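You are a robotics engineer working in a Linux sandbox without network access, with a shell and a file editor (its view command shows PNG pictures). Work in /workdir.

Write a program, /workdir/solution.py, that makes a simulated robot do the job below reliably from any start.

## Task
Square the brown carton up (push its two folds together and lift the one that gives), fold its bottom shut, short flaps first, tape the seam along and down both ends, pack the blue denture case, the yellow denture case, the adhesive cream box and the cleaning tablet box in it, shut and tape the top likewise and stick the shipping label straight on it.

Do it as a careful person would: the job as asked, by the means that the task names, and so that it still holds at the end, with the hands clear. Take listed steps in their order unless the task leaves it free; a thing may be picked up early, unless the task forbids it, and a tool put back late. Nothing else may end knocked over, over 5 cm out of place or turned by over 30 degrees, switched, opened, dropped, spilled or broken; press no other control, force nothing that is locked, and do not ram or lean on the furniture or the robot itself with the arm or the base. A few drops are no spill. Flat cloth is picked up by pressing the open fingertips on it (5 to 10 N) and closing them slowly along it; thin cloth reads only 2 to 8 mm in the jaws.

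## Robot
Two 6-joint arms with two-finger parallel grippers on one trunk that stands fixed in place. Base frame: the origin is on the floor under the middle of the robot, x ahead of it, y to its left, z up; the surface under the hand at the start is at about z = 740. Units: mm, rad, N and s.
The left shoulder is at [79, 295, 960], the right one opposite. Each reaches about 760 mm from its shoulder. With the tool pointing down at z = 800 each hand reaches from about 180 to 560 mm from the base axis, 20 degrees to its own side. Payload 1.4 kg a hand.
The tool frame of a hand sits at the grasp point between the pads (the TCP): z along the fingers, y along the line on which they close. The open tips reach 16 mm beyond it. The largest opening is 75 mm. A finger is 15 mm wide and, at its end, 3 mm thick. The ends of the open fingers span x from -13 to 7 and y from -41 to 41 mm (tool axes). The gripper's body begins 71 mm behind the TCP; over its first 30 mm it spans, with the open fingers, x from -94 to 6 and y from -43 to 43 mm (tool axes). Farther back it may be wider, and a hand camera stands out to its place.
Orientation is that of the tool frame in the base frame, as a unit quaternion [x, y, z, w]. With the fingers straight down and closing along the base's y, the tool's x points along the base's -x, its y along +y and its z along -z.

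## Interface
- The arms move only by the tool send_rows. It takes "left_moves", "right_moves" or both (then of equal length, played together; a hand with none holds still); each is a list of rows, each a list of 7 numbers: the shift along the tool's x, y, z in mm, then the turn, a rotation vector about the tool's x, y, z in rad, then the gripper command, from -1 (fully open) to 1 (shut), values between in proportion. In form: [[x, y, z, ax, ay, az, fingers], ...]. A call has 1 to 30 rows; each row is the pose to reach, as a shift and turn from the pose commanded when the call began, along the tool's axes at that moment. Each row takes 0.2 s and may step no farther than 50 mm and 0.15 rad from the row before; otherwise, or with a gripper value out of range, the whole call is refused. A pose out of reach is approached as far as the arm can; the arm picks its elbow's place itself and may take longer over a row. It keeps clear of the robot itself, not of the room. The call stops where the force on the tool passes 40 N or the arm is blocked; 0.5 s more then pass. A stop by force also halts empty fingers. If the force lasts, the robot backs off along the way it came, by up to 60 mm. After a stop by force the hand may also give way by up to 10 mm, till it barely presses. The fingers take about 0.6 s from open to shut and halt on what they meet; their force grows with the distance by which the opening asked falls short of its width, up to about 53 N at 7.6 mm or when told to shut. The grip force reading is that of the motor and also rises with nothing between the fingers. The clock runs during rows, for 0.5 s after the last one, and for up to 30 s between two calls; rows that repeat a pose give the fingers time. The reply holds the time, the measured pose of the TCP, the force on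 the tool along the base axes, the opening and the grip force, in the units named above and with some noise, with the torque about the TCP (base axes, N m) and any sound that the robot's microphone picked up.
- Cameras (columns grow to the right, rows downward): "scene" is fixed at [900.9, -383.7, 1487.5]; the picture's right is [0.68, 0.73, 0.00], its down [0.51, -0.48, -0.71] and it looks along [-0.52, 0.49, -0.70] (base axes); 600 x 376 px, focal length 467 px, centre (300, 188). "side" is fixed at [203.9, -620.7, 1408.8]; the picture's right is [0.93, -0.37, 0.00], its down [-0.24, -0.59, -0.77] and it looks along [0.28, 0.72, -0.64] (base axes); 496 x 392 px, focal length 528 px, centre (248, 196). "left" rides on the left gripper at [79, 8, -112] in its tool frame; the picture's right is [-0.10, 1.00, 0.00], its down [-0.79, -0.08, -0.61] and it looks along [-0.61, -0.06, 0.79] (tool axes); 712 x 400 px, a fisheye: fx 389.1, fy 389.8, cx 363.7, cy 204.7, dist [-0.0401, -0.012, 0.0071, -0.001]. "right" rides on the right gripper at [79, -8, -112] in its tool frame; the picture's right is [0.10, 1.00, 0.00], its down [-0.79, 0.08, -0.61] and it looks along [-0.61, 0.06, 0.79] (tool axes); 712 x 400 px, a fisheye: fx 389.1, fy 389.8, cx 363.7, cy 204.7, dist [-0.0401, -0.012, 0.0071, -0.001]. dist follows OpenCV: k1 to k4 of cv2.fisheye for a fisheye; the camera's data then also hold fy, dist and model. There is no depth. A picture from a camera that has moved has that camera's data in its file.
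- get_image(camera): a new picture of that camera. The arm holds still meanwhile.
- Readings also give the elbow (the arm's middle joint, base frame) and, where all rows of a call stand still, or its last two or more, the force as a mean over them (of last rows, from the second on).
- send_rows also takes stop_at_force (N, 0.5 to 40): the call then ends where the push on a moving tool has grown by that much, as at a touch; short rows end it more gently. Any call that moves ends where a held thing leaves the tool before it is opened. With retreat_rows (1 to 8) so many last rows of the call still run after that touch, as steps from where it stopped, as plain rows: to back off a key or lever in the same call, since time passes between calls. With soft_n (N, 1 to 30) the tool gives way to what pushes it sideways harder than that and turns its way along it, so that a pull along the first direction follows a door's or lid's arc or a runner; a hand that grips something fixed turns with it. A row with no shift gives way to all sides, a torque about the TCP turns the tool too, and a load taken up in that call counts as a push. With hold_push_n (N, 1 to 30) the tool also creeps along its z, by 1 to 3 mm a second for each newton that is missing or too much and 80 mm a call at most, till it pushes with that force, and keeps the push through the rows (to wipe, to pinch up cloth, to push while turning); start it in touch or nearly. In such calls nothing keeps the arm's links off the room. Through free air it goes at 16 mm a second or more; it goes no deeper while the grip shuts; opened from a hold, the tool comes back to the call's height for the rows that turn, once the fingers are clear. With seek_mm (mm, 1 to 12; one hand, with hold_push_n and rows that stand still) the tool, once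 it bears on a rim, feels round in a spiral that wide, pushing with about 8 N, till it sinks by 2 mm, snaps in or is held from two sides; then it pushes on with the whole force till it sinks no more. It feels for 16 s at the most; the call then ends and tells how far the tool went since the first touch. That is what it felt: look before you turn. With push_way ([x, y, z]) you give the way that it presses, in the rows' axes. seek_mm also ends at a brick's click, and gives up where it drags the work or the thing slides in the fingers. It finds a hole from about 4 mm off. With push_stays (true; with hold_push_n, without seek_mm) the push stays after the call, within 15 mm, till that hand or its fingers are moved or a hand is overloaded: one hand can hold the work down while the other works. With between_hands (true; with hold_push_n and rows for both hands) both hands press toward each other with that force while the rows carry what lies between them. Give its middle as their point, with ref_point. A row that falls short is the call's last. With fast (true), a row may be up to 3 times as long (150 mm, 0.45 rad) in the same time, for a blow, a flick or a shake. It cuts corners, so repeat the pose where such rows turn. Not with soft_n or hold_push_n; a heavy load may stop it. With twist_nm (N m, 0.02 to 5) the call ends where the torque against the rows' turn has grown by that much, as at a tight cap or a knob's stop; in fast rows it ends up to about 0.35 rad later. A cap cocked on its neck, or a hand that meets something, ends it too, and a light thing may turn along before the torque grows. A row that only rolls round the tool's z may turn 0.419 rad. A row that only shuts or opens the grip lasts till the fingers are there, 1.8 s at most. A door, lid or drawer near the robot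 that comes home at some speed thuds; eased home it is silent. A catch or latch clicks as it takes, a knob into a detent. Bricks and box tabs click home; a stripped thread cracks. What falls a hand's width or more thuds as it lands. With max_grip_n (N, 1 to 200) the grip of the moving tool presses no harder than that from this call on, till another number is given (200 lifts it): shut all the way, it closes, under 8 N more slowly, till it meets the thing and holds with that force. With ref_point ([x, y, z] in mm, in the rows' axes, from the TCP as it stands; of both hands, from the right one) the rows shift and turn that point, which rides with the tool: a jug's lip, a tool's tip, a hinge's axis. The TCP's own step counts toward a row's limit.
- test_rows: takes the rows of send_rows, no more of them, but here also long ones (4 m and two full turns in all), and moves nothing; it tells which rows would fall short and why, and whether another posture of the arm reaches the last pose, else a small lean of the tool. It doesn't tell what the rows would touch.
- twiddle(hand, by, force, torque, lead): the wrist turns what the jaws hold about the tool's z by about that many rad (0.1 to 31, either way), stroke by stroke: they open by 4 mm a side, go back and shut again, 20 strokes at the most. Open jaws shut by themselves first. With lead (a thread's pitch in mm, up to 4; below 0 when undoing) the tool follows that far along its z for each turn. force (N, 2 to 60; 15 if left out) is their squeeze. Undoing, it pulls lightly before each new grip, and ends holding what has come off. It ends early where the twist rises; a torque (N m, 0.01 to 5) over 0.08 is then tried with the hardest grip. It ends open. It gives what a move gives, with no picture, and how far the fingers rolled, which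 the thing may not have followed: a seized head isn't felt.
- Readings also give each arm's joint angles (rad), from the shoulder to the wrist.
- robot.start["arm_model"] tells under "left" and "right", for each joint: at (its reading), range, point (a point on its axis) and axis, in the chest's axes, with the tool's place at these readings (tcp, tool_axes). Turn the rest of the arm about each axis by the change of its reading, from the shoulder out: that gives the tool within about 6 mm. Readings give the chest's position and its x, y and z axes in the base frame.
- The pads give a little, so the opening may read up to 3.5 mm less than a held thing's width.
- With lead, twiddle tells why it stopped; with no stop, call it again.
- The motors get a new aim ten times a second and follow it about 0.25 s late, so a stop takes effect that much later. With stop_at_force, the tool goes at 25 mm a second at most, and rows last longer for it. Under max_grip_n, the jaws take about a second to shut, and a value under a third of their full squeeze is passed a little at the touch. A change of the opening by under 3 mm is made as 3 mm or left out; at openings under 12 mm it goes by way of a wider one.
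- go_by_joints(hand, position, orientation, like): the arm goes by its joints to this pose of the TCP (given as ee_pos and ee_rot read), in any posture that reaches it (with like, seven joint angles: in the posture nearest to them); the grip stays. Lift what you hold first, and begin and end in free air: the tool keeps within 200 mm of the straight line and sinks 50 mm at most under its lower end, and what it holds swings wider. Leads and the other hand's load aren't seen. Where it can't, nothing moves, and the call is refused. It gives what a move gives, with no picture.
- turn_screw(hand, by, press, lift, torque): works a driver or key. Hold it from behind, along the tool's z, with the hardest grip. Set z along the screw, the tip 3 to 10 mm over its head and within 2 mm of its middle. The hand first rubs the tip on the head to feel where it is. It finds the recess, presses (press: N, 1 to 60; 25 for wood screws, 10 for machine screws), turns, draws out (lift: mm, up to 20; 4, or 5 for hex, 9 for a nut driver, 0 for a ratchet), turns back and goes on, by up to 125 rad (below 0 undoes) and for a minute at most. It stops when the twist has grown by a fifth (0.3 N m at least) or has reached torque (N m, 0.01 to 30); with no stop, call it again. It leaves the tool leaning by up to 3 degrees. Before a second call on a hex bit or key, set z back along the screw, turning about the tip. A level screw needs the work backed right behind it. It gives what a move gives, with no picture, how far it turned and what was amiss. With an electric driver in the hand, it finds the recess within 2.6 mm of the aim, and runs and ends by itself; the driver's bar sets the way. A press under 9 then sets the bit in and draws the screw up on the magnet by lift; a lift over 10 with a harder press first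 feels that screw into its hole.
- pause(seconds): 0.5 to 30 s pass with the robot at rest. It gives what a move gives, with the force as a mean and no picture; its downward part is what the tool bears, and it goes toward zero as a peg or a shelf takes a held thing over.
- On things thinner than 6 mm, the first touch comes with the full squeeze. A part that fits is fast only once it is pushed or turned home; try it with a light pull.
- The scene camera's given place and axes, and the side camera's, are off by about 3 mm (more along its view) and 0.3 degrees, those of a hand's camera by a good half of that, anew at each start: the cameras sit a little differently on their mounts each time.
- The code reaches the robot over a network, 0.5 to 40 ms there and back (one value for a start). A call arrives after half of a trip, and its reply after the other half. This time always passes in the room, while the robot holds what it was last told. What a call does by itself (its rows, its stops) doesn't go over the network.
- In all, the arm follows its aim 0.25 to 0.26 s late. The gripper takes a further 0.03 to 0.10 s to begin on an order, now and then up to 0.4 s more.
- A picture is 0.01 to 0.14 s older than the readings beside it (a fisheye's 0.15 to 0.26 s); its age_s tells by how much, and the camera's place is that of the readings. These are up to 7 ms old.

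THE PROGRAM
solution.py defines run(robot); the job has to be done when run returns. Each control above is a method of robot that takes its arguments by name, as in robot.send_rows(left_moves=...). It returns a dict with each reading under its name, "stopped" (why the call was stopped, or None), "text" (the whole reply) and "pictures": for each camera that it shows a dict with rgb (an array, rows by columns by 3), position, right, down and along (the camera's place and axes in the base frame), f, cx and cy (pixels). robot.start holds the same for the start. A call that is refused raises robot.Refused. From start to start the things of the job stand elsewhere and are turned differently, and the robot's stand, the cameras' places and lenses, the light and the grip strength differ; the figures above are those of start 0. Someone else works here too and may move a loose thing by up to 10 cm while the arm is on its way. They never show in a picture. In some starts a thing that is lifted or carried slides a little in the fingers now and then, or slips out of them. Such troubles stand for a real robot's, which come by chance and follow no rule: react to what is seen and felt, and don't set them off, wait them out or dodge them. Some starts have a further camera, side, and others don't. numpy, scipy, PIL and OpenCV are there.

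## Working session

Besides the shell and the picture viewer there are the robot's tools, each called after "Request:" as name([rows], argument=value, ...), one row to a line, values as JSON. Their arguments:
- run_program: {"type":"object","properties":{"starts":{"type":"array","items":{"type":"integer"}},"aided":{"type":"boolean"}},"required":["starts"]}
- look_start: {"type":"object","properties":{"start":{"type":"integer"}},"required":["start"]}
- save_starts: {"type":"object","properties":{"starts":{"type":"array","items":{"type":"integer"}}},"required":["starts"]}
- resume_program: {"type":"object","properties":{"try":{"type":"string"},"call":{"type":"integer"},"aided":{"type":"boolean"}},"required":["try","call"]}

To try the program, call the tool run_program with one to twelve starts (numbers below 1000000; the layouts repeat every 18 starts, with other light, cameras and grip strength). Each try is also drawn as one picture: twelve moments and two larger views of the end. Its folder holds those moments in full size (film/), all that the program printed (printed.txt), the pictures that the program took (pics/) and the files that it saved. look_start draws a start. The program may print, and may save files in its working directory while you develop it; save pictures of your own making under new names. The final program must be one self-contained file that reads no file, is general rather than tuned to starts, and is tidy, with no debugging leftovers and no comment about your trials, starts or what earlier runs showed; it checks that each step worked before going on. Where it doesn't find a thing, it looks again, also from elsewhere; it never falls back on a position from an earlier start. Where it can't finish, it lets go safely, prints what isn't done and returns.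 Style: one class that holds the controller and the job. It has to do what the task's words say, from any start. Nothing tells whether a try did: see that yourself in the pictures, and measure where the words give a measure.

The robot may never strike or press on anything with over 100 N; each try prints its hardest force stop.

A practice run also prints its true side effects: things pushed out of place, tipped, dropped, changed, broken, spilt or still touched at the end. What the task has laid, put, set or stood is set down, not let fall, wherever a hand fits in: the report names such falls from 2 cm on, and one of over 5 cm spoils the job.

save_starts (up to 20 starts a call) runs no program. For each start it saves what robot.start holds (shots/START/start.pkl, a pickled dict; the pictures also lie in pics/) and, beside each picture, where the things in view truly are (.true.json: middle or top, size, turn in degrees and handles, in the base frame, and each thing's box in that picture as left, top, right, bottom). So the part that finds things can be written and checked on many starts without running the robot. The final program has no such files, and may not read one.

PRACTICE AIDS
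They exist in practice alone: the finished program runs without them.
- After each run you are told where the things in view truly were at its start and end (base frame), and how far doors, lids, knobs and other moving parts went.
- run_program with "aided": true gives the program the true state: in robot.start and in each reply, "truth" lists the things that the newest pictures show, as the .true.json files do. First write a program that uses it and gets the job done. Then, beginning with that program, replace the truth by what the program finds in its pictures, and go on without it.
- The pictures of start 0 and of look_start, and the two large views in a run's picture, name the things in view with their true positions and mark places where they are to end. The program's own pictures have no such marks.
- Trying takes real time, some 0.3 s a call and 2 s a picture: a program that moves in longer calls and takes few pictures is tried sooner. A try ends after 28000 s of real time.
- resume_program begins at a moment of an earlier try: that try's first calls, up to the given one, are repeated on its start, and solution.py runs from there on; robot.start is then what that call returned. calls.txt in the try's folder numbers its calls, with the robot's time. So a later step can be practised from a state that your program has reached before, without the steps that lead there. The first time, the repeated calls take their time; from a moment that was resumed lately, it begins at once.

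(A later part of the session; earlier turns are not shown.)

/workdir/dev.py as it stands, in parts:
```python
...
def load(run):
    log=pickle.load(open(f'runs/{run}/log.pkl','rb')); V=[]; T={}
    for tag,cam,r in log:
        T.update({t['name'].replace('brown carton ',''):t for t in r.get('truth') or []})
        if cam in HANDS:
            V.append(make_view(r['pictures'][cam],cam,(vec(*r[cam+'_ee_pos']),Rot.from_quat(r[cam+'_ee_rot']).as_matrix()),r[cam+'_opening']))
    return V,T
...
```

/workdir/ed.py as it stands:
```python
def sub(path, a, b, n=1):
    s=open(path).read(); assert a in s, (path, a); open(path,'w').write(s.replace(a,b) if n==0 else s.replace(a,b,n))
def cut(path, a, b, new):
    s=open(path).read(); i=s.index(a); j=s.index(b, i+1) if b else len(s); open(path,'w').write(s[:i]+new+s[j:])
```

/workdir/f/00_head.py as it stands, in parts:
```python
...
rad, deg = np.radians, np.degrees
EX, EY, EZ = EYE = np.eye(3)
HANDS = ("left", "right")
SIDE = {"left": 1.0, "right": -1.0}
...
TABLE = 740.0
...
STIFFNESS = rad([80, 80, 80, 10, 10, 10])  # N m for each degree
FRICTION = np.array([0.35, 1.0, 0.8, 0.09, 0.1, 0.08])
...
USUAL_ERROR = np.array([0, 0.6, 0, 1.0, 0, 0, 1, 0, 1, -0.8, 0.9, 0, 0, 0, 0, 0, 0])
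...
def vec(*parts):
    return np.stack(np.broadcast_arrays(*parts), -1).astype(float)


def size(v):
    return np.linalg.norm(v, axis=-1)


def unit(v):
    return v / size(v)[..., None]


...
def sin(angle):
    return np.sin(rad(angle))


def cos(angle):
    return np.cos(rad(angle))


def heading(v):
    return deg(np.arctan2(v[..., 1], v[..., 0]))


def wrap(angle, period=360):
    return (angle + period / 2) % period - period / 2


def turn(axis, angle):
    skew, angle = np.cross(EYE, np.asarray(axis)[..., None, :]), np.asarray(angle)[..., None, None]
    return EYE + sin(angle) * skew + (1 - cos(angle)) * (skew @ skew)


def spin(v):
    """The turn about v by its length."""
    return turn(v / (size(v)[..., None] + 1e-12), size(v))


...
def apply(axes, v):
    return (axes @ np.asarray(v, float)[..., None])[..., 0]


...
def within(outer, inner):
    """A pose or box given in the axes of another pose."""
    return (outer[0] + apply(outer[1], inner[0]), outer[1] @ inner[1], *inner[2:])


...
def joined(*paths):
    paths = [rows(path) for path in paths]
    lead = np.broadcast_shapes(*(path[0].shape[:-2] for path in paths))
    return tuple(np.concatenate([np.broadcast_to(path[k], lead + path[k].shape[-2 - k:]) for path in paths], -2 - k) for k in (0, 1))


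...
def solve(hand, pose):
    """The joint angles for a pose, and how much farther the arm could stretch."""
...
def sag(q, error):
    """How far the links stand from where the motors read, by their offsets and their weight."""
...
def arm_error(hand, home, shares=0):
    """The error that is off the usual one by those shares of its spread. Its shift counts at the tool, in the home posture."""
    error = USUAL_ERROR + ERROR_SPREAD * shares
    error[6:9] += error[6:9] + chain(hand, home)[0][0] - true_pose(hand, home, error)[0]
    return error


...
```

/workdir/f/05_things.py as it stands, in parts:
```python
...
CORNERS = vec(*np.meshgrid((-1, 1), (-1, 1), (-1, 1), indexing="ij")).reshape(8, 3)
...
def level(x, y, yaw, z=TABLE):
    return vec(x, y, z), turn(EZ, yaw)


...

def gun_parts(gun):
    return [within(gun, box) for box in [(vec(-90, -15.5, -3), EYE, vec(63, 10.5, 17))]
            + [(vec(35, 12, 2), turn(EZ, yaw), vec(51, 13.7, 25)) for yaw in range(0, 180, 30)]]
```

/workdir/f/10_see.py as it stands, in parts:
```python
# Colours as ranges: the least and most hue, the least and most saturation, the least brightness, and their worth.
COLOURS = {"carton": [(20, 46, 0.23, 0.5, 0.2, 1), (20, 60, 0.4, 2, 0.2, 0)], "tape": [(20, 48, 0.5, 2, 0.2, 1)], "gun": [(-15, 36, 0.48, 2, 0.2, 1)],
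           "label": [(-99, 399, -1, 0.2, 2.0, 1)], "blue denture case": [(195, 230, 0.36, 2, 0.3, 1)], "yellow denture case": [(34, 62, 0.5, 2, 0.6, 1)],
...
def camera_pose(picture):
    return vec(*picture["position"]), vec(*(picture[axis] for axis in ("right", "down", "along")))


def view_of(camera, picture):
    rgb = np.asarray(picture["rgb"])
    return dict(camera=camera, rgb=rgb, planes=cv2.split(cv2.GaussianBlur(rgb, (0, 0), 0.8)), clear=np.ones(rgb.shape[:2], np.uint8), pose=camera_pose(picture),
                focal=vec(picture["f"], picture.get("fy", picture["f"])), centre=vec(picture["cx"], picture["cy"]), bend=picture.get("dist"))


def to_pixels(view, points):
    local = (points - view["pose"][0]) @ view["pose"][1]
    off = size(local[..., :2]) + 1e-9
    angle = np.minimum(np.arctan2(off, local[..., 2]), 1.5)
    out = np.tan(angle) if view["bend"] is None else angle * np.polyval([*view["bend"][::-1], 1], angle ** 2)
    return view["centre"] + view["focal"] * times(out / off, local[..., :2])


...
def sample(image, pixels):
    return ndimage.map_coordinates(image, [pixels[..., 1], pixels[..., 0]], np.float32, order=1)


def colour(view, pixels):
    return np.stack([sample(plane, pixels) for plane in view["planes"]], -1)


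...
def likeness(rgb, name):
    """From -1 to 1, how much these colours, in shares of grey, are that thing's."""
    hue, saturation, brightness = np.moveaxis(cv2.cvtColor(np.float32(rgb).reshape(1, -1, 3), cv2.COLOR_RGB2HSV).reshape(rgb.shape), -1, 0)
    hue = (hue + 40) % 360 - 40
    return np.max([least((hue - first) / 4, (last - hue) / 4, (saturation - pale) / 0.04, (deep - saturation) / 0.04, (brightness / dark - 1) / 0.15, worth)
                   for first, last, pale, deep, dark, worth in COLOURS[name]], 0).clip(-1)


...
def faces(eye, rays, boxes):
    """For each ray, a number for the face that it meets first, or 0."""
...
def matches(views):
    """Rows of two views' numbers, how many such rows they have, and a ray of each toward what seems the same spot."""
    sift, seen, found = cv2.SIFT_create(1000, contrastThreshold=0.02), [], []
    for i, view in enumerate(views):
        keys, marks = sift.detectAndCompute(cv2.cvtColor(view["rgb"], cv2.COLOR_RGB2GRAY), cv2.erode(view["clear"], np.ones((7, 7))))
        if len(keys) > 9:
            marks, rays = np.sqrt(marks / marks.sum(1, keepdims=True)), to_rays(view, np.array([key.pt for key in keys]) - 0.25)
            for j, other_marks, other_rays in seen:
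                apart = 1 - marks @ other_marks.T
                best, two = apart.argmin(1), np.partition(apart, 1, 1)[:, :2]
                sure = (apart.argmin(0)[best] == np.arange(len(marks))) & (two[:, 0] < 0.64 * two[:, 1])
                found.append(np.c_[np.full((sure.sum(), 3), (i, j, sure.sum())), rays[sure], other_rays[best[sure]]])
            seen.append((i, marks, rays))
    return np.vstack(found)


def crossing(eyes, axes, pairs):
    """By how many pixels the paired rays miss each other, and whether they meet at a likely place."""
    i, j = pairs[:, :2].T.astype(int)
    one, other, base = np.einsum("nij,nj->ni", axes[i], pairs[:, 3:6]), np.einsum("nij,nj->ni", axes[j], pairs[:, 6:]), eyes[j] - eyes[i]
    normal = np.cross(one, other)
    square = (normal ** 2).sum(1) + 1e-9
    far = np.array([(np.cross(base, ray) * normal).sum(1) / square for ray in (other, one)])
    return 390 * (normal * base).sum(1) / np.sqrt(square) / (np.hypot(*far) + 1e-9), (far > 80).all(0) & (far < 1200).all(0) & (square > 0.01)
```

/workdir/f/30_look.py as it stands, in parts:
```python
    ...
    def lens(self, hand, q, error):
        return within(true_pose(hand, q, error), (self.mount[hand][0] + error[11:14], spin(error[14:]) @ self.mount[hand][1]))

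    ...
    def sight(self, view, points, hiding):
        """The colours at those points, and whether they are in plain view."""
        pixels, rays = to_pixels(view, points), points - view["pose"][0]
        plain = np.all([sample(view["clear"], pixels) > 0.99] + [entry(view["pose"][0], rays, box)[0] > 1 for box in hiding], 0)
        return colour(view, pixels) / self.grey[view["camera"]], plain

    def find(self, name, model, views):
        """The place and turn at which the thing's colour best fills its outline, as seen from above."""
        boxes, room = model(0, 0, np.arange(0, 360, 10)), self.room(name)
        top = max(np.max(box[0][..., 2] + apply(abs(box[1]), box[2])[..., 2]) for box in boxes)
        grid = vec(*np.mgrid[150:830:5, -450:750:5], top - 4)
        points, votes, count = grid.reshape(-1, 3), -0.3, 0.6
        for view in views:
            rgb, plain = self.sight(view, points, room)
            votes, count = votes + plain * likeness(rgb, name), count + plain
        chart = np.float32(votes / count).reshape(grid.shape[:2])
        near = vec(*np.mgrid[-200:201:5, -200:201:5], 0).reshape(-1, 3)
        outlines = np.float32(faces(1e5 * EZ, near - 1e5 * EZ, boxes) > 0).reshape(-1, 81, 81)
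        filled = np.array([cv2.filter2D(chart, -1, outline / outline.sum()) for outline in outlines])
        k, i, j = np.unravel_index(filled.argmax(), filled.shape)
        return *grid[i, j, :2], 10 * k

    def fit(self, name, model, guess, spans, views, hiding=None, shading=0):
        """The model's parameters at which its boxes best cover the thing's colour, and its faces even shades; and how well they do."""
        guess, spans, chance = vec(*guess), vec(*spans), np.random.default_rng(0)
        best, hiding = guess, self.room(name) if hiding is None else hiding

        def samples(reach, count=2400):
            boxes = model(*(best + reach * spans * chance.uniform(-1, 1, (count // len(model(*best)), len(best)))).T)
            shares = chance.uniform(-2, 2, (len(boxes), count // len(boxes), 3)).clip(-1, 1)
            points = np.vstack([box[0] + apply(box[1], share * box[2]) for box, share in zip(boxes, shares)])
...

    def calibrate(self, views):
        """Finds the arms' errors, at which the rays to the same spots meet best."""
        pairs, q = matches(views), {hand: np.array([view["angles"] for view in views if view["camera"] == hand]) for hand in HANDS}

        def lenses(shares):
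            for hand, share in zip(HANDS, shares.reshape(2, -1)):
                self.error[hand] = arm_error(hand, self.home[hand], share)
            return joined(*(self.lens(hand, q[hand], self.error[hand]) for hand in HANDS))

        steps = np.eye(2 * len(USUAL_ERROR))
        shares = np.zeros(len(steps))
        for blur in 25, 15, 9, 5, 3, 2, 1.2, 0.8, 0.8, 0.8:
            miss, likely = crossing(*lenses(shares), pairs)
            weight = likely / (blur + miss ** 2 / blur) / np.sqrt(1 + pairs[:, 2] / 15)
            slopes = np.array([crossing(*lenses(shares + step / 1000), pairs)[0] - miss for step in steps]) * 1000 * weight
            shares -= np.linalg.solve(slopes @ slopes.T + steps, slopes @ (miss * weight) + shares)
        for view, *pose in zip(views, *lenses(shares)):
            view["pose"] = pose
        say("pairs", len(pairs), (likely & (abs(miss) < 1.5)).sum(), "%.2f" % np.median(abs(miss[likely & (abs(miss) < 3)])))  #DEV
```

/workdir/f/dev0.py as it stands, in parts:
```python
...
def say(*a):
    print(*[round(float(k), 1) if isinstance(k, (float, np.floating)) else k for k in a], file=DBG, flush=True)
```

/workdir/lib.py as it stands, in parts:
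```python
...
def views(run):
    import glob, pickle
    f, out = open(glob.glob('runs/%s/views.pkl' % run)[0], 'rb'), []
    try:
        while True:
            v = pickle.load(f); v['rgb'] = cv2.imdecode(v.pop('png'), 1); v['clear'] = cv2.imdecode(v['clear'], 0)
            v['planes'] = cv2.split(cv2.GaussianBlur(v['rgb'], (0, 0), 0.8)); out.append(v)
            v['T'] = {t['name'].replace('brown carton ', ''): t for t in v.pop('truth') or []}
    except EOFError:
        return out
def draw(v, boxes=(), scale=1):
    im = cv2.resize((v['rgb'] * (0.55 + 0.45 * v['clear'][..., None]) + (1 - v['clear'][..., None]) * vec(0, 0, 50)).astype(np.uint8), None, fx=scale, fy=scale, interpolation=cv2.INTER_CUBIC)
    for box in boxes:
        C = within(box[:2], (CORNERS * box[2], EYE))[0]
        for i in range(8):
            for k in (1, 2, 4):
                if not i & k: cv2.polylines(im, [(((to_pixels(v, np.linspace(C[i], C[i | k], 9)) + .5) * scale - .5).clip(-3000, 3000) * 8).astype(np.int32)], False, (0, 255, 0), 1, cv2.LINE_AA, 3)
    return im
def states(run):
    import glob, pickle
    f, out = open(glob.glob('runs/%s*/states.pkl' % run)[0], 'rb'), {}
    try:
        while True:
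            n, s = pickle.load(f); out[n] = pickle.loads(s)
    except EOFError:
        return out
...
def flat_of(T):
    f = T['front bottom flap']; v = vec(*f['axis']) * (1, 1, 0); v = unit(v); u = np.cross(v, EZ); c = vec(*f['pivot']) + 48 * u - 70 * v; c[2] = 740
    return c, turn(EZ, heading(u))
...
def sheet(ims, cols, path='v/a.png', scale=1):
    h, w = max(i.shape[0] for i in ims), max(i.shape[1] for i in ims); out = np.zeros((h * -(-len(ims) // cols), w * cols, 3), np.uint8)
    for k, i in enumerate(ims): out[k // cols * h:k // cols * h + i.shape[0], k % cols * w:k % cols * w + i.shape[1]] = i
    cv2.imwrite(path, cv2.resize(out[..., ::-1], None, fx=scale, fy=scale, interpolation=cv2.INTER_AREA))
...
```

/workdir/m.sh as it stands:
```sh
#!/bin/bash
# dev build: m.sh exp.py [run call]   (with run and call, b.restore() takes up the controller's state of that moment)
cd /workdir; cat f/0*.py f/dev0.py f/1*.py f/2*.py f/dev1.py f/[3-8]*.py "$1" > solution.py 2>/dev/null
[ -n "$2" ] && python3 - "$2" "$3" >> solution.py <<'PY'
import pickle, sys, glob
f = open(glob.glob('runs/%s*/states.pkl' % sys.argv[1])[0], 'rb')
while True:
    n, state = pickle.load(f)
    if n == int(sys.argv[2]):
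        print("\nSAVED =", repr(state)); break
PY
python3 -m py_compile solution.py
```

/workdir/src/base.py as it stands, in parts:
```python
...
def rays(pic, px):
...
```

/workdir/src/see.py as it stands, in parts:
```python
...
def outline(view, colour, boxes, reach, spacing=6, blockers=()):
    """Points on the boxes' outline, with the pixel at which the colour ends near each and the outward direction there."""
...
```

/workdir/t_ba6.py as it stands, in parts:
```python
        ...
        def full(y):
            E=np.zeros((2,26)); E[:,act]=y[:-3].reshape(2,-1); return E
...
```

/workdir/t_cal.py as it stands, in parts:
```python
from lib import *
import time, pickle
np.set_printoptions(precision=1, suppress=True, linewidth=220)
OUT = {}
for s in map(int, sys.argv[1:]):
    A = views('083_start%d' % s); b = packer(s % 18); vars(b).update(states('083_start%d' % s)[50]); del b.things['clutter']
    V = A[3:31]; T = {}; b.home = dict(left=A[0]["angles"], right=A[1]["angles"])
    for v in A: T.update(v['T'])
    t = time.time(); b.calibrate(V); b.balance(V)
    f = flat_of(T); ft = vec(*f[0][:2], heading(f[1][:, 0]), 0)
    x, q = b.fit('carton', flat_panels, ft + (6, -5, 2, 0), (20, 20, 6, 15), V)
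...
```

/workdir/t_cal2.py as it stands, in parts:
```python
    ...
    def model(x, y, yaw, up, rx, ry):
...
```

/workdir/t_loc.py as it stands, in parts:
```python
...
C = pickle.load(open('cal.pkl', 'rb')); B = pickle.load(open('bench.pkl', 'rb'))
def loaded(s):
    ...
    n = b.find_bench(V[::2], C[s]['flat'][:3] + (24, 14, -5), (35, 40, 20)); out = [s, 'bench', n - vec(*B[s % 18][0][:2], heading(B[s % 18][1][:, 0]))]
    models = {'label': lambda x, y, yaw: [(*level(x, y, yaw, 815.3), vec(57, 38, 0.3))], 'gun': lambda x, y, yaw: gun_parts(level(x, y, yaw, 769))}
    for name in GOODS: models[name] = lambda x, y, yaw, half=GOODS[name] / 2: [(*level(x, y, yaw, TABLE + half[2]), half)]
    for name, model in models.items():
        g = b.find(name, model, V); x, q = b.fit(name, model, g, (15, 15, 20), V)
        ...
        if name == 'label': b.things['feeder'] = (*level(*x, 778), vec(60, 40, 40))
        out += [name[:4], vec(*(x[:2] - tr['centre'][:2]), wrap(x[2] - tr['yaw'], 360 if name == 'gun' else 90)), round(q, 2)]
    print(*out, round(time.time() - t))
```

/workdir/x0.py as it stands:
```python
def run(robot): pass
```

```bash
cd /workdir && python3 - <<'E'
from ed import *
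cut('f/10_see.py','def view_of','def to_pixels','''def sharpened(rgb):
    """The picture with each pixel on the light or the dark side of an edge, not between."""
    rgb = np.float32(cv2.GaussianBlur(rgb, (0, 0), 0.8))
    light, dark = cv2.dilate(rgb, None), cv2.erode(rgb, None)
    return np.uint8(np.where((2 * rgb - light - dark).sum(-1, keepdims=True) > 0, light, dark))


def view_of(camera, picture):
    rgb = np.asarray(picture["rgb"])
    return dict(camera=camera, rgb=rgb, planes=cv2.split(sharpened(rgb)), clear=np.ones(rgb.shape[:2], np.uint8), pose=camera_pose(picture),
                focal=vec(picture["f"], picture.get("fy", picture["f"])), centre=vec(picture["cx"], picture["cy"]), bend=picture.get("dist"))


''')
sub('lib.py',"cv2.split(cv2.GaussianBlur(v['rgb'], (0, 0), 0.8))","cv2.split(sharpened(v['rgb']))")
E
./m.sh x0.py; cat > t_x.py <<'E'
from t_loc import *
ims = []
def crop(v, im, c, r, n=200):
    p = to_pixels(v, c); h = r * 390 / size(c - v['pose'][0]); k = im.shape[0] / v['rgb'].shape[0]
    return cv2.resize(cv2.getRectSubPix(im, (int(2 * h * k), int(2 * h * k)), tuple((p + .5) * k - .5)), (n, n), interpolation=cv2.INTER_AREA)
for s, name in (19, 'adhesive cream box'), (30, 'adhesive cream box'), (30, 'blue denture case'), (19, 'gun'), (31, 'label'):
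    b, A, T = loaded(s); V = A[3:33]
    tr = T[{'label': 'shipping label', 'gun': 'red tape gun'}.get(name, name)]; c = vec(*tr['centre']); P = c, turn(EZ, tr['yaw'])
    boxes = gun_parts(P) if name == 'gun' else [(*P, vec(*tr['size']) / 2)]
    if name == 'label': boxes += [within(P, (vec(0, 26, -38), EYE, vec(60, 59, 37.5)))]
    C8 = within(P, (CORNERS * vec(*tr['size']) / 2, EYE))[0]
    V.sort(key=lambda v: size(c - v['pose'][0]) / 300 - sample(v['clear'], to_pixels(v, C8)).sum())
    for v in V[:4]:
        r = max(tr['size']) * (.55 if name == 'gun' else .75 if name != 'label' else 1)
        L = likeness(np.dstack(v['planes']) / b.grey[v['camera']], name)
        ims += [crop(v, draw(v, boxes, 2), c, r), crop(v, np.dstack([(L * 127 + 128).astype(np.uint8)] * 3), c, r)]
sheet(ims, 8)
E
python3 t_x.py
```

```text
(no output)
```

View /workdir/v/a.png

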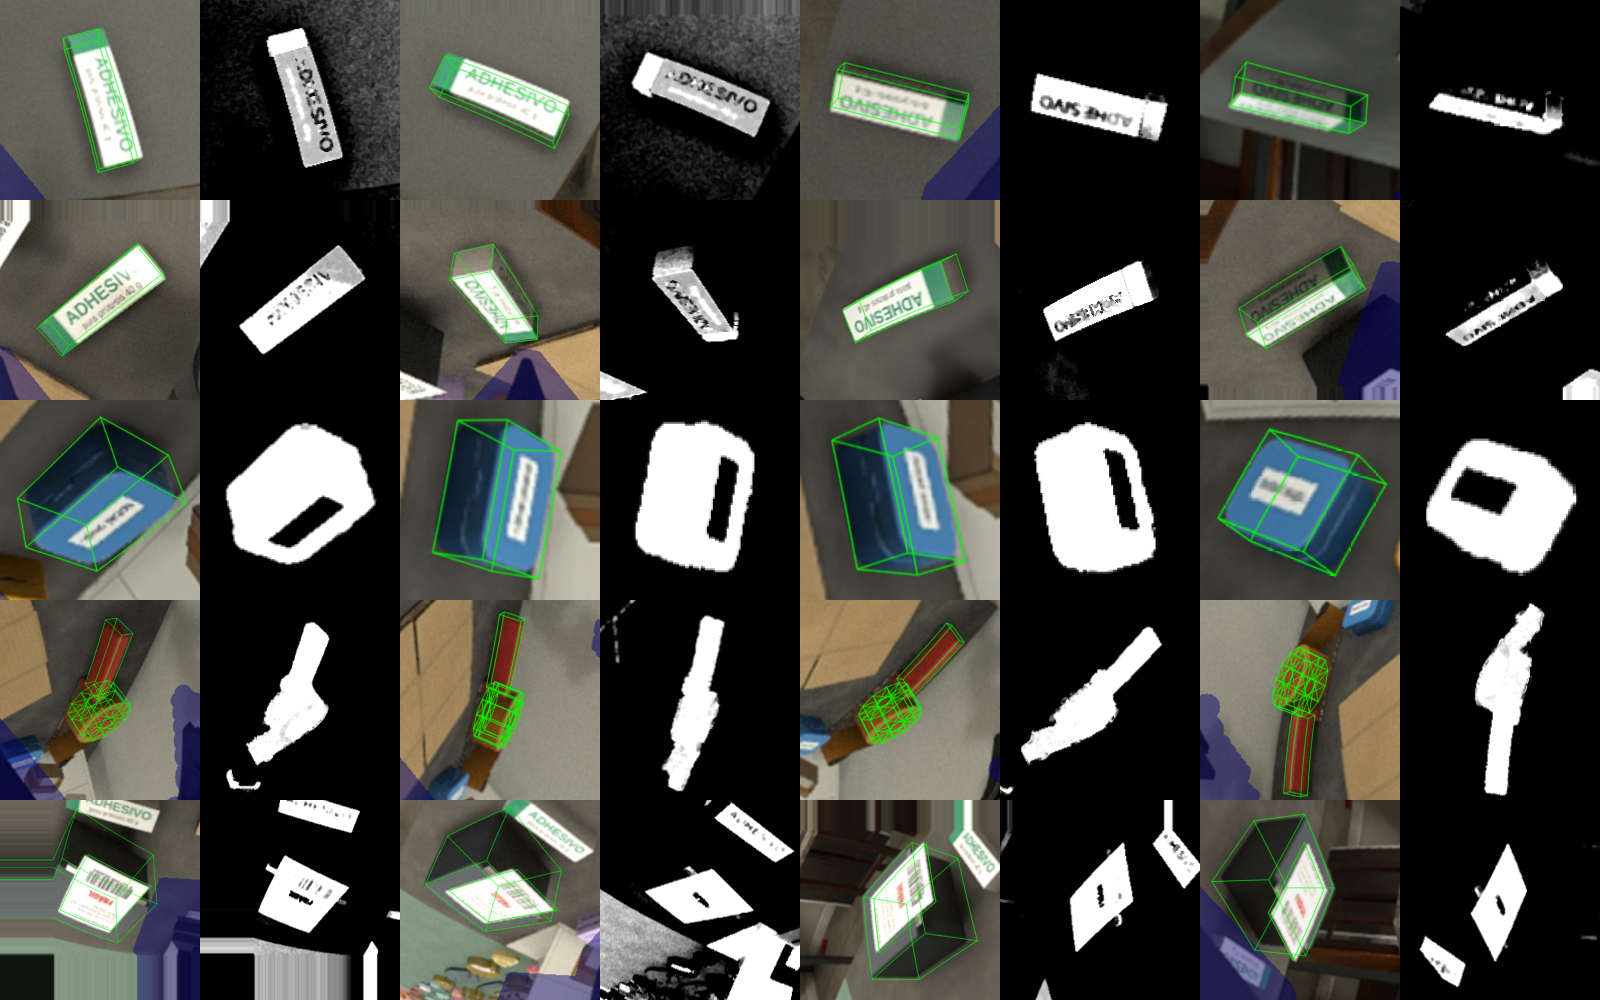

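```bash
cd /workdir && python3 - <<'E'
from ed import *
cut('f/10_see.py','COLOURS = ','CARD =','''WHITE = (-99, 399, -1, 0.16, 2.1, 1)
COLOURS = {"carton": [(20, 46, 0.25, 0.5, 0.2, 1), (20, 60, 0.4, 2, 0.2, 0)], "tape": [(20, 48, 0.5, 2, 0.2, 1)], "gun": [(-15, 36, 0.5, 2, 0.2, 1)],
           "label": [WHITE], "blue denture case": [(195, 230, 0.36, 2, 0.3, 1)], "yellow denture case": [(34, 62, 0.52, 2, 0.5, 1)],
           "cleaning tablet box": [(236, 295, 0.11, 2, 0.4, 1)], "adhesive cream box": [WHITE, (110, 185, 0.12, 2, 1, 1)]}
''')
sub('f/30_look.py','''        return colour(view, pixels) / self.grey[view["camera"]], plain
''','''        return np.minimum(colour(view, pixels) / grey, 250 / grey.max()), plain
''')
sub('f/30_look.py','''        pixels, rays = to_pixels(view, points), points - view["pose"][0]
''','''        pixels, rays, grey = to_pixels(view, points), points - view["pose"][0], self.grey[view["camera"]]
''')
cut('f/30_look.py','    def find(','    def fit(','''    def find(self, name, model, views):
        """The place and turn at which the thing's colour best fills its outline and no more, as seen from above."""
        boxes, room = model(0, 0, np.arange(0, 360, 10)), self.room(name)
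        top = max(np.max(box[0][..., 2] + apply(abs(box[1]), box[2])[..., 2]) for box in boxes)
        grid = within(self.bench, (vec(*np.mgrid[-270:401:5, -470:471:5], top - TABLE - 3), EYE))[0]
        votes, count = -0.3, 0.6
        for view in views:
            rgb, plain = self.sight(view, grid.reshape(-1, 3), room)
            votes, count = votes + plain * likeness(rgb, name), count + plain
        chart, near = np.float32(votes / count).reshape(grid.shape[:2]), vec(*np.mgrid[-210:211:5, -210:211:5], 0)
        outlines = np.float32(faces(1e5 * EZ, near.reshape(-1, 3) - 1e5 * EZ, boxes) > 0).reshape(-1, *near.shape[:2])
        rings = [cv2.dilate(outline, None, iterations=3) - outline for outline in outlines]
        filled = np.array([cv2.filter2D(chart, -1, outline / outline.sum() - 0.6 * ring / ring.sum()) for outline, ring in zip(outlines, rings)])
        k, i, j = np.argwhere(filled == filled[:, 20:-20, 20:-20].max())[0]
        return *grid[i, j, :2], wrap(10 * k + heading(self.bench[1][:, 0]))

''')
cut('f/05_things.py','def gun_parts','','''# The boxes that bear each thing's colour, and the height at which it lies.
CASE = [(np.zeros(3), EYE, vec(*half, 18)) for half in ((39, 19), (35.5, 25.5), (29, 29))]
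SHAPES = {"gun": ([(vec(x, -15.5, -3), EYE, vec(16, 10.5, 17)) for x in (-137, -106, -74, -43)] + [(vec(112, 4, 2), turn(EZ, -49), vec(56, 1, 24))]
                  + [(vec(35, 12, 2), turn(EZ, yaw), vec(50, 20.7, 25)) for yaw in (0, 45, 90, 135)], 29),
          "label": ([(np.zeros(3), EYE, vec(57, 38, 0.3))], 75), "blue denture case": (CASE, 18), "yellow denture case": (CASE, 18),
          "cleaning tablet box": ([(np.zeros(3), EYE, vec(35, 22.5, 17))], 17), "adhesive cream box": ([(11.5 * EZ, EYE, vec(52.5, 15, 0.5))], 12)}


def shape(name, pose):
    return [within(pose, box) for box in SHAPES[name][0]]
''')
cut('t_loc.py',"    models = {","    for name, model","""    models = {n: lambda x, y, yaw, n=n: shape(n, level(x, y, yaw, TABLE + SHAPES[n][1])) for n in SHAPES}
    f = flat_of(T); off = C[s]['flat'][:2] - f[0][:2]
""")
sub('t_loc.py',"x[:2] - tr","x[:2] - off - tr")
E
./m.sh x0.py; python3 t_cal.py 18 19 21 22 25 27 30 31 33 | grep flat; python3 t_loc.py
```

```text
18 flat [-0.6 -3.8 -0.2  4.4] 0.83 5.6 s
19 flat [ 0.1 -3.1 -0.1  0.9] 0.84 6.2 s
21 flat [ 0.4 -1.2  0.1  1.9] 0.83 6.7 s
22 flat [ 0.1 -0.9  0.   0.9] 0.83 5.5 s
25 flat [ 0.1  3.1 -0.6  0. ] 0.81 5.9 s
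27 flat [-0.9 -4.6  0.   0.4] 0.88 5.9 s
30 flat [-2.7 -1.2 -0.2  1.4] 0.81 6.2 s
31 flat [ 1.9 -1.5 -0.5  2.8] 0.82 5.3 s
33 flat [0.1 0.  0.4 1.9] 0.79 5.5 s
18 bench [  1.1 -16.    0.4] gun [ 2.1 -2.  -3.5] 0.67 labe [ 3.7 -2.5 -1.1] 0.76 blue [ 3.2  2.  -0.5] 0.76 yell [2.9 0.4 0.6] 0.75 clea [ 1.1 -1.3 -0.3] 0.82 adhe [ 1.7 -0.9 -0.1] 0.85 7
19 bench [ 6.2 -2.5 -1.8] gun [ 63.2  -8.5 149.9] 0.37 labe [-0.4 -0.8 -0. ] 0.81 blue [ 1.  -0.5 -2.2] 0.83 yell [ 0.4 -2.2  0.6] 0.79 clea [-0.5 -1.8  0.1] 0.9 adhe [ 0.4 -0.8  0.1] 0.89 7
21 bench [ 4.9 -5.5 -0.5] gun [ 2.6 -3.4 -2.6] 0.75 labe [-0.  -0.3 -0.1] 0.83 blue [-0.8 -1.  -4.8] 0.82 yell [0.6 0.2 0.1] 0.78 clea [ 0.4 -1.1  0. ] 0.62 adhe [-0.5 -0.5 -0.3] 0.92 7
22 bench [ 1.9 -3.6 -0.7] gun [ 70.6  -4.9 147.4] 0.45 labe [-0.1 -0.9 -0.4] 0.83 blue [-0.3  0.9 -0.6] 0.84 yell [-1.1  0.1  0.1] 0.77 clea [-0.6 -0.3  0.5] 0.89 adhe [-0.3  0.3  0.2] 0.88 7
25 bench [ 5.7  8.5 -1.6] gun [ 3.6 -3.  -2.1] 0.72 labe [-1.9 -0.5 -0.2] 0.86 blue [-0.4 -0.4 -0. ] 0.81 yell [-1.1 -1.   1.8] 0.64 clea [-1.8 -0.3 -1.4] 0.74 adhe [-1.9 -0.9 -0.3] 0.88 6
27 bench [ 6.3 -1.8 -0.5] gun [ 60.    3.4 145.8] 0.35 labe [ 1.4 -0.5  0.2] 0.87 blue [-1.1 -1.1 -2.9] 0.78 yell [-1.1  0.1 -1. ] 0.74 clea [-0.7 -1.  -0.2] 0.7 adhe [ 1.3 -1.2 -0. ] 0.9 7
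30 bench [ 2.6 -3.   0. ] gun [ 49.4  45.5 149.2] 0.34 labe [1.6 0.7 0.4] 0.85 blue [ 1.2  0.8 11.8] 0.76 yell [ 0.2  0.2 -1.9] 0.78 clea [ 0.9  0.4 -0.6] 0.87 adhe [ 1.2  0.2 -0.5] 0.91 7
31 bench [ 5.8 -3.2 -0.2] gun [ 4.8 -3.6 -3.6] 0.72 labe [ 2.1 -3.  -0.5] 0.71 blue [2.7 0.7 0.2] 0.79 yell [ 1.4 -0.7 -0.6] 0.75 clea [ 2.5 -0.9 -0.4] 0.77 adhe [ 1.  -2.3 -0.5] 0.85 7
33 bench [-5.9  0.5  1.1] gun [ 69.7   7.7 136.8] 0.37 labe [ 1.1 -0.9  0.4] 0.81 blue [-0.4  1.7 -1.7] 0.75 yell [0.5 1.3 0.8] 0.74 clea [ 0.3 -2.4 24.6] 0.42 adhe [ 0.8 -0.9  0.5] 0.86 7
```

```bash
cd /workdir && cat > t_ba.py <<'E'
from t_loc import *
np.set_printoptions(precision=2, suppress=True, linewidth=220)
import os
for s in map(int, sys.argv[1:]):
    b, A, T = loaded(s); V = A[3:31]; St = states('083_start%d' % s); b.home = dict(left=A[0]["angles"], right=A[1]["angles"])
    fn = '/tmp/pairs%d.npy' % s
    if not os.path.exists(fn): np.save(fn, matches(V))
    pairs = np.load(fn); E0 = dict(b.error)
    lag = []
    for v in V:
        st = St[v['call']]; h = v['camera']; lag.append(solve(h, st['sent'][h])[0] - deg(np.delete(st['was'][h + '_joint angles'], 2)))
    lag = np.array(lag).reshape(2, 14, 6); q = np.array([v['angles'] for v in V]).reshape(2, 14, 6)
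    miss, likely = crossing(*joined(*(b.lens(h, q[k], E0[h]) for k, h in enumerate(HANDS))), pairs); pairs = pairs[likely & (abs(miss) < 4)]
    out = [s]
    for name, n, sp in ('none', 1, 1e-9), ('back', 6, .3), ('give', 6, .3), ('flex', 2, .05), ('wrist', 4, .3), ('gear', 6, .01), ('focal', 1, .02), ('roll', 1, 1):
        def res(x):
            P, pr = [], pairs.copy()
            for k, h in enumerate(HANDS):
                e = arm_error(h, b.home[h], x[17 * k:17 * k + 17]); y = x[34 + n * k:34 + n * k + n] * sp; qq = q[k].copy()
                if name == 'back': qq += y * np.tanh(lag[k] * STIFFNESS / FRICTION * 3)
                if name == 'give': qq += y * lag[k]
                if name == 'flex': qq[:, 1:3] += y * sag(q[k], e * 0)[:, 1:3] / .03
                if name == 'wrist':
                    lean, swing = q[k][..., 1:4].sum(-1), q[k][..., 4] - 90; tq = vec(sin(lean) * (0.69 + 0.62 * cos(swing)), 0.62 * sin(swing) * cos(lean))
                    qq[:, 3:5] += y[:2] * tq + y[2:] * np.tanh(tq / .05)
                if name == 'gear': qq += y * (qq - b.home[h])
                p = b.lens(h, qq, e)
                if name == 'roll': p = within((vec(60, 300 * SIDE[h], 960) - turn(EX, y[0]) @ vec(60, 300 * SIDE[h], 960), turn(EX, y[0])), p)
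                if name == 'focal':
                    for c in 0, 1:
                        m = pairs[:, c] // 14 == k; r = pairs[m, 3 + 3 * c:6 + 3 * c]; a = np.arccos(r[:, 2]) * (1 + y[0]); pr[m, 3 + 3 * c:6 + 3 * c] = np.c_[unit(r[:, :2]) * np.sin(a)[:, None], np.cos(a)]
                P.append(p)
            return crossing(*joined(*P), pr)[0]
        x = np.zeros(34 + 2 * n); I = np.eye(len(x))
        for blur in 20, 5, 1.5, .8, .8:
            m = res(x); w = 1 / (blur + m ** 2 / blur) / np.sqrt(1 + pairs[:, 2] / 15)
            J = np.array([res(x + e / 1000) - m for e in I]) * 1000 * w
            x -= np.linalg.solve(J @ J.T + I, J @ (m * w) + x)
        print(s, name, '%.3f' % np.median(abs(res(x))), x[34:] * sp * (100 if name in ('gear', 'focal') else 1))
E
python3 t_ba.py 31 18 33 25
```

```text
31 none 0.572 [0. 0.]
31 back 0.575 [-0.02 -0.12 -0.06  0.12  0.02  0.08 -0.01  0.    0.04  0.    0.03 -0.08]
31 give 0.513 [-0.06 -0.36 -0.22  0.24 -0.07  0.22 -0.07 -0.    0.03 -0.01  0.   -0.12]
31 flex 0.570 [ 0.02 -0.11  0.01  0.01]
31 wrist 0.563 [-0.46 -0.11  0.25  0.02  0.03  0.11  0.02 -0.05]
31 gear 0.498 [ 0.24  1.05  0.39 -0.21 -0.24 -0.1  -0.31  0.08  0.02  0.08  0.1  -0.06]
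31 focal 0.571 [0.47 0.44]
31 roll 0.576 [-0.08 -0.03]
18 none 0.429 [0. 0.]
18 back 0.405 [-0.01  0.01  0.03 -0.02 -0.04 -0.08  0.01  0.01 -0.    0.03  0.01  0.01]
18 give 0.409 [-0.07  0.    0.06 -0.05 -0.06 -0.14 -0.06  0.01 -0.    0.02 -0.04 -0.03]
18 flex 0.419 [ 0.01 -0.02  0.01 -0.01]
18 wrist 0.415 [ 0.02  0.    0.04  0.03 -0.06  0.21  0.05 -0.04]
18 gear 0.387 [-0.2   0.44  0.26  0.21  0.04 -0.13 -0.07 -0.06 -0.12  0.05 -0.09  0.09]
18 focal 0.426 [ 0.19 -0.05]
18 roll 0.424 [-0.28 -0.29]
33 none 0.500 [0. 0.]
33 back 0.459 [ 0.05 -0.04 -0.07 -0.11  0.05  0.05 -0.01  0.1   0.07 -0.01  0.03 -0.04]
33 give 0.449 [ 0.31 -0.03  0.01 -0.06  0.1   0.1  -0.06  0.12  0.12  0.04  0.03 -0.05]
33 flex 0.491 [ 0.01 -0.01  0.03  0.02]
33 wrist 0.488 [ 0.16  0.44 -0.13  0.04 -0.04  0.02 -0.05 -0.06]
33 gear 0.481 [-0.33 -0.54 -0.55 -0.63 -0.85 -0.01 -0.13 -0.03 -0.39 -0.11  0.02  0.09]
33 focal 0.497 [-0.08 -0.05]
33 roll 0.499 [ 0.2  -0.41]
25 none 0.319 [0. 0.]
25 back 0.287 [-0.04 -0.01 -0.02 -0.03 -0.04 -0.    0.01  0.    0.03 -0.01  0.04 -0.01]
25 give 0.294 [-0.08 -0.02 -0.02 -0.04 -0.03 -0.05  0.03 -0.01  0.03 -0.03  0.06  0.01]
25 flex 0.314 [ 0.01 -0.01 -0.   -0.01]
25 wrist 0.313 [-0.01 -0.    0.17  0.01 -0.05  0.08  0.26 -0.05]
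25 gear 0.302 [-0.01  0.22  0.1  -0.09 -0.05 -0.03  0.14  0.17  0.13  0.04 -0.03 -0.14]
25 focal 0.315 [0.07 0.39]
25 roll 0.318 [-0.16  0.02]
```

```bash
cd /workdir && cat > t_x.py <<'E'
from t_loc import *
np.set_printoptions(precision=1, suppress=True, linewidth=220)
for s in map(int, sys.argv[1:]):
    b, A, T = loaded(s); V = A[3:31]; St = states('083_start%d' % s)
    pairs = np.load('/tmp/pairs%d.npy' % s); P = joined(*(v['pose'] for v in V))
    miss, likely = crossing(*P, pairs); pairs = pairs[likely & (abs(miss) < 12)]
    res = lambda x: crossing(P[0], P[1] @ spin(x.reshape(-1, 3) * .3), pairs)[0]
    x = np.zeros(84); I = np.eye(84)
    for blur in 5, 3, 1.5, .8, .8:
        m = res(x); w = 1 / (blur + m ** 2 / blur) / np.sqrt(1 + pairs[:, 2] / 15)
        J = np.array([res(x + e / 1000) - m for e in I]) * 1000 * w
        x -= np.linalg.solve(J @ J.T + I, J @ (m * w) + x)
    print(s, np.median(abs(m)))
    for k, v in enumerate(V):
        st = St[v['call']]; h = v['camera']; a = lambda st: deg(np.delete(st['was'][h + '_joint angles'], 2)); lag = solve(h, st['sent'][h])[0] - a(st)
        r = x.reshape(-1, 3)[k] * .3
        if size(r) > .17: print('  ', k, r * 10, ((pairs[:, :2] == k).any(1) & (abs(m) < 1.5)).sum(), 'lag', lag, 'q', a(st).round(), 'moved', abs(a(st) - a(St[v['call'] - 2])).max().round(1))
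E
python3 t_x.py 31 18 33 25
```

```text
31 0.3140826325184446
   0 [ 1.2 -1.   0.9] 153 lag [ 0.1  0.6 -0.6 -0.4 -0.6 -0.2] q [-17.  14.  98.  65.  66. -31.] moved 0.2
   8 [ 0.8 -0.2  1.5] 437 lag [-0.3 -0.5  0.3 -0.7  0.2  0.1] q [-11.  17. 111.  36.  83.  78.] moved 0.1
   10 [-2.6  0.8 -0.7] 174 lag [-0.   0.5 -0.7 -0.1  0.2 -0.4] q [ 13.  25. 131. -28.  50.  84.] moved 0.3
   13 [-1.8 -4.2  0.5] 1049 lag [-0.1 -0.5  0.8 -0.6 -0.4 -0.1] q [-25. -52. 152.  49.  60.  71.] moved 0.0
   19 [-1.5  0.2 -1.1] 664 lag [ 0.1  1.   0.3 -0.9  0.1  0. ] q [  22.   11.  156.  -48.   86. -100.] moved 0.2
   20 [0.5 0.2 2. ] 154 lag [-0.   0.8 -0.9  0.4  0.7  0.2] q [ 70.  52.  56.  41. 128. -87.] moved 0.1
   24 [ 1.3 -0.1 -1.2] 1040 lag [-0.  -1.   0.3 -0.3 -0.5  0.7] q [20. 19. 98. 31. 68. 80.] moved 0.3
18 0.33551995819782504
   12 [ 1.2 -1.1 -1.7] 855 lag [-0.3  0.   1.  -2.7  0.7 -0.9] q [ 56.   5. 153.  -0. 155. -63.] moved 0.1
   16 [2.3 1.  0.8] 79 lag [-0.1 -0.5  0.2 -0.5 -0.6 -0.4] q [ 54.  17. 140. -34. 102. -96.] moved 0.0
   24 [3.7 0.1 0.7] 858 lag [ 0.   1.1 -1.3  1.3 -0.6 -0.5] q [29. 43. 95. -4. 54. 89.] moved 0.1
   25 [-1.2 -0.2  1.6] 294 lag [-0.1  1.5 -1.5  0.8 -0.9  0.2] q [39. 50. 58. 41. 52. 90.] moved 0.1
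33 0.35027994084000313
   0 [-1.5  1.3  0.1] 382 lag [ 0.1 -0.1  0.6 -0.3  0.4  0.4] q [42. 35. 69. 71. 94. 33.] moved 0.1
   1 [ 3.5  0.4 -0.5] 115 lag [-0.1  0.8  0.3 -0.3 -0.7 -0.4] q [ 0. 43. 78. 67. 45.  2.] moved 0.1
   3 [-2.2 -1.2 -0.3] 109 lag [0.7 0.1 0.1 0.1 0.5 0.9] q [ 26. -28. 133.  70. 103.  24.] moved 0.1
   4 [-2.  -1.4  0.1] 383 lag [-0.3  0.1  0.5 -0.8 -0.6  0.5] q [-14. -13. 147.  32.  48.  90.] moved 0.0
   5 [-0.6 -2.8  0.5] 232 lag [-0.1  1.  -1.2  0.6  0.6 -0.2] q [-15.  14. 100.  61.  62.  90.] moved 0.1
   11 [-0.9  0.2 -1.9] 274 lag [ 0.1 -0.2  1.  -0.4  0.3 -0.3] q [ 38. -11. 124.  57. 112. -96.] moved 0.0
   16 [ 1.7 -0.   1.8] 400 lag [-0.1 -0.1  0.7 -0.5  0.5  0.4] q [ 76.  44.  67.  60. 139. -58.] moved 0.0
   17 [-2.   0.7 -0.6] 929 lag [ 0.  -0.5  0.1  0.1 -0.3  0.7] q [ 63.   6. 125.  32. 131. -21.] moved 0.3
   25 [ 2.4 -0.5 -0.1] 490 lag [ 0.   0.7 -0.1 -0.4 -0.8 -0.4] q [35. 54. 57. 56. 58. 80.] moved 0.1
25 0.27072819608063164
   14 [ 0.2 -1.8  1.8] 530 lag [ 0.2  0.9 -0.5 -0.4  0.4 -0.6] q [ 13.  41.  74.  44.  85. -89.] moved 0.1
```

```bash
cd /workdir && python3 - <<'E'
from ed import *
cut('f/30_look.py','    def calibrate','','''    def calibrate(self, views):
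        """Finds the arms' errors, and the wrist's play in each view, at which the rays to the same spots meet best."""
        pairs, q = matches(views), np.reshape([view["angles"] for view in views], (2, -1, 6))

        def lenses(shares):
            poses = []
            for hand, angles, share in zip(HANDS, q.copy(), shares.reshape(2, -1)):
                self.error[hand] = arm_error(hand, self.home[hand], share[:len(USUAL_ERROR)])
                angles[:, 3:] += 0.12 * share[len(USUAL_ERROR):].reshape(-1, 3)
                poses.append(self.lens(hand, angles, self.error[hand]))
            return joined(*poses)

        steps = np.eye(2 * len(USUAL_ERROR) + 3 * len(views))
        shares = np.zeros(len(steps))
        for blur in 25, 12, 6, 3, 1.5, 0.8, 0.8:
            miss, likely = crossing(*lenses(shares), pairs)
            weight = likely / (blur + miss ** 2 / blur)
            slopes = np.array([crossing(*lenses(shares + step / 1000), pairs)[0] - miss for step in steps]) * 1000 * weight
            shares -= np.linalg.solve(slopes @ slopes.T + steps, slopes @ (miss * weight) + shares)
        for view, *pose in zip(views, *lenses(shares)):
            view["pose"] = pose
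        say("pairs", len(pairs), (likely & (abs(miss) < 1.5)).sum(), "%.2f" % np.median(abs(miss[likely & (abs(miss) < 3)])))  #DEV
''')
sub('f/10_see.py','''Rows of two views' numbers, how many such rows they have, and a ray''','''Rows of two views' numbers and a ray''')
sub('f/10_see.py','''                found.append(np.c_[np.full((sure.sum(), 3), (i, j, sure.sum())), rays[sure], other_rays[best[sure]]])''','''                found.append(np.c_[np.full((len(rays), 2), (i, j)), rays, other_rays[best]][sure][::sure.sum() // 60 + 1])''')
sub('f/10_see.py','pairs[:, 3:6]','pairs[:, 2:5]'); sub('f/10_see.py','pairs[:, 6:]','pairs[:, 5:]')
sub('f/10_see.py','"gun": [(-15, 36, 0.5, 2, 0.2, 1)]','"gun": [(-15, 14, 0.42, 2, 0.3, 1)]')
cut('f/05_things.py','SHAPES = ','          "label"','''SHAPES = {"gun": ([(vec(x, -15.5, -3), EYE, vec(16, 10.5, 17)) for x in (-137, -106, -74, -43)]
                  + [(vec(35, 12, 26), turn(EZ, yaw), vec(35, 14.5, 1)) for yaw in (0, 45, 90, 135)], 29),
''')
E
./m.sh x0.py; python3 t_cal.py 18 19 21 22 25 27 30 31 33 | grep -v "^ "; python3 t_loc.py
cat > t_x.py <<'E'
from t_loc import *
for s in C:
    b, A, T = loaded(s); V = A[3:33]; tr = T['red tape gun']; f = flat_of(T); off = vec(*(C[s]['flat'][:2] - f[0][:2]), C[s]['flat'][3] - 1)
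    P = vec(*tr['centre']) + off, turn(EZ, tr['yaw'])
    def model(a0, a1, y, w, z, h, hx, hy, hz, r):
        return [within(P, (vec(a0 + (a1 - a0) * k, y, z), EYE, vec((a1 - a0) / 8, w, h))) for k in (.125, .375, .625, .875)] + [within(P, (vec(hx, hy, hz), turn(EZ, yaw), vec(r, r * .414, 1))) for yaw in (0, 45, 90, 135)]
    print(s, *b.fit('gun', model, (-153, -27, -15.5, 10.5, -3, 17, 35, 12, 26, 35), [9] * 10, V))
E
python3 t_x.py
```

```text
pairs 9479 3980 0.31
18 flat [-0.2 -4.3 -0.3  4.2] 0.86 5.5 s
pairs 12741 6788 0.24
19 flat [ 0.1 -3.1 -0.2  1.4] 0.87 6.1 s
pairs 13948 7108 0.23
21 flat [ 2.  -1.2 -0.1  1.3] 0.86 6.2 s
pairs 11218 5664 0.27
22 flat [-0.2 -0.9  0.2  1.6] 0.85 5.7 s
pairs 12833 5695 0.26
25 flat [ 0.1  3.5 -0.9  0.2] 0.83 6.1 s
pairs 12546 5767 0.26
27 flat [-0.6 -4.6  0.1  0.9] 0.89 6.2 s
pairs 12443 5826 0.26
30 flat [-2.8 -0.9 -0.3  1.9] 0.8 6.2 s
pairs 10341 4468 0.29
31 flat [ 1.9 -1.2 -0.6  1.9] 0.83 5.7 s
pairs 11084 3980 0.34
33 flat [ 0.7 -0.3  0.5  1.6] 0.83 5.8 s
18 bench [  1.7 -15.7   0.5] gun [3.3 3.3 0.3] 0.8 labe [ 4.2 -3.5 -1.5] 0.74 blue [ 3.   2.  -0.1] 0.76 yell [ 2.5  0.6 -2.3] 0.75 clea [ 1.  -0.9 -0.2] 0.81 adhe [ 2.  -0.4 -0.5] 0.82 6
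19 bench [ 6.  -4.9 -1.8] gun [ 2.2 -3.7 -1.1] 0.84 labe [-0.3 -1.3  0.6] 0.84 blue [ 0.7 -1.3 -2.2] 0.83 yell [ 0.3 -2.4 -0.6] 0.8 clea [ 0.1 -2.5  0.1] 0.91 adhe [ 0.4 -0.8  0.1] 0.88 5
21 bench [ 5.8 -2.3 -0.7] gun [ 2.  -1.2 -1.5] 0.85 labe [-1.5 -0.4 -0.6] 0.84 blue [-0.9 -1.3 -4.3] 0.82 yell [ 0.  -0.5 -1.3] 0.78 clea [-0.4 -1.6  0.7] 0.63 adhe [-1.  -0.2 -0.5] 0.91 6
22 bench [ 1.9 -4.3 -0.6] gun [ 1.3 -2.4 -0.9] 0.84 labe [ 0.8 -0.7 -0.2] 0.82 blue [0.  0.3 0.2] 0.84 yell [-0.7 -0.5  0.5] 0.77 clea [ 0.1 -0.2  0. ] 0.89 adhe [-0.1 -0.   0. ] 0.86 6
25 bench [ 6.1 10.7 -1.8] gun [ 2.9 -3.6 -2. ] 0.86 labe [-2.8 -1.3 -0.1] 0.86 blue [-0.8 -1.1  0.1] 0.82 yell [-2.  -1.7  1.7] 0.64 clea [-2.3 -0.1 -0.7] 0.75 adhe [-2.5 -1.  -0.5] 0.89 6
27 bench [ 4.4 -4.7  0. ] gun [ 1.5 -1.5 -0.2] 0.84 labe [ 1.5 -0.5  0.1] 0.86 blue [-1.5 -0.6 -1.5] 0.8 yell [-1.2  0.5 -2.3] 0.75 clea [-0.3 -0.9 -0.5] 0.7 adhe [ 1.6 -1.2 -0. ] 0.88 6
30 bench [ 2.5 -2.9  0.1] gun [2.9 1.9 1.7] 0.8 labe [1.3 0.2 0.4] 0.87 blue [ 1.1  0.9 11.8] 0.76 yell [ 0.4  0.2 -1.2] 0.79 clea [ 1.  -0.1 -0.6] 0.88 adhe [ 1.6 -0.1 -0.4] 0.93 5
31 bench [ 6.1 -2.8 -0. ] gun [ 4.5 -0.9 -0.9] 0.86 labe [ 1.4 -2.3  0.2] 0.75 blue [2.4 0.2 0.7] 0.81 yell [ 1.5 -0.7 -2. ] 0.77 clea [ 2.6 -1.2 -0.3] 0.8 adhe [ 1.3 -2.  -0. ] 0.88 5
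33 bench [-5.2 -1.6  1.3] gun [-0.6 -0.9 -0.7] 0.8 labe [ 0.5 -0.6  0.3] 0.81 blue [-0.9  1.7 -2.2] 0.75 yell [-1.1  1.1  2.3] 0.75 clea [  1.9 -16.9  -0.7] 0.41 adhe [ 0.3 -0.4  0.4] 0.87 5
18 [-153.8  -24.5  -15.2   10.5   -0.9   15.3   35.1    9.5   25.7   33.9] 0.891673632315463
19 [-151.   -21.7  -18.    10.2   -0.3   15.6   37.2    8.1   24.9   34.1] 0.9112060494408545
21 [-152.4  -22.6  -17.5    9.6   -0.6   16.4   35.6    8.5   26.    34.1] 0.9063446651797822
22 [-152.4  -23.3  -16.5   10.9   -1.3   15.    35.1    9.8   24.6   33.3] 0.8961448245573242
25 [-150.9  -21.6  -16.5   10.8    0.5   14.9   36.4    8.    25.7   33.4] 0.8974156096423722
27 [-151.3  -22.8  -17.1   10.5   -0.8   15.4   36.5   10.    24.2   34. ] 0.9191247886333034
30 [-152.3  -22.2  -19.2    8.8    1.8   16.4   36.8    9.2   26.7   33.9] 0.8756745392320808
31 [-150.   -21.1  -17.3   10.5   -1.3   16.1   37.4    8.9   26.    33.9] 0.9122789001492095
33 [-154.4  -23.9  -16.8    9.9    0.2   15.9   34.    11.    24.9   34.7] 0.8871225767372892
```

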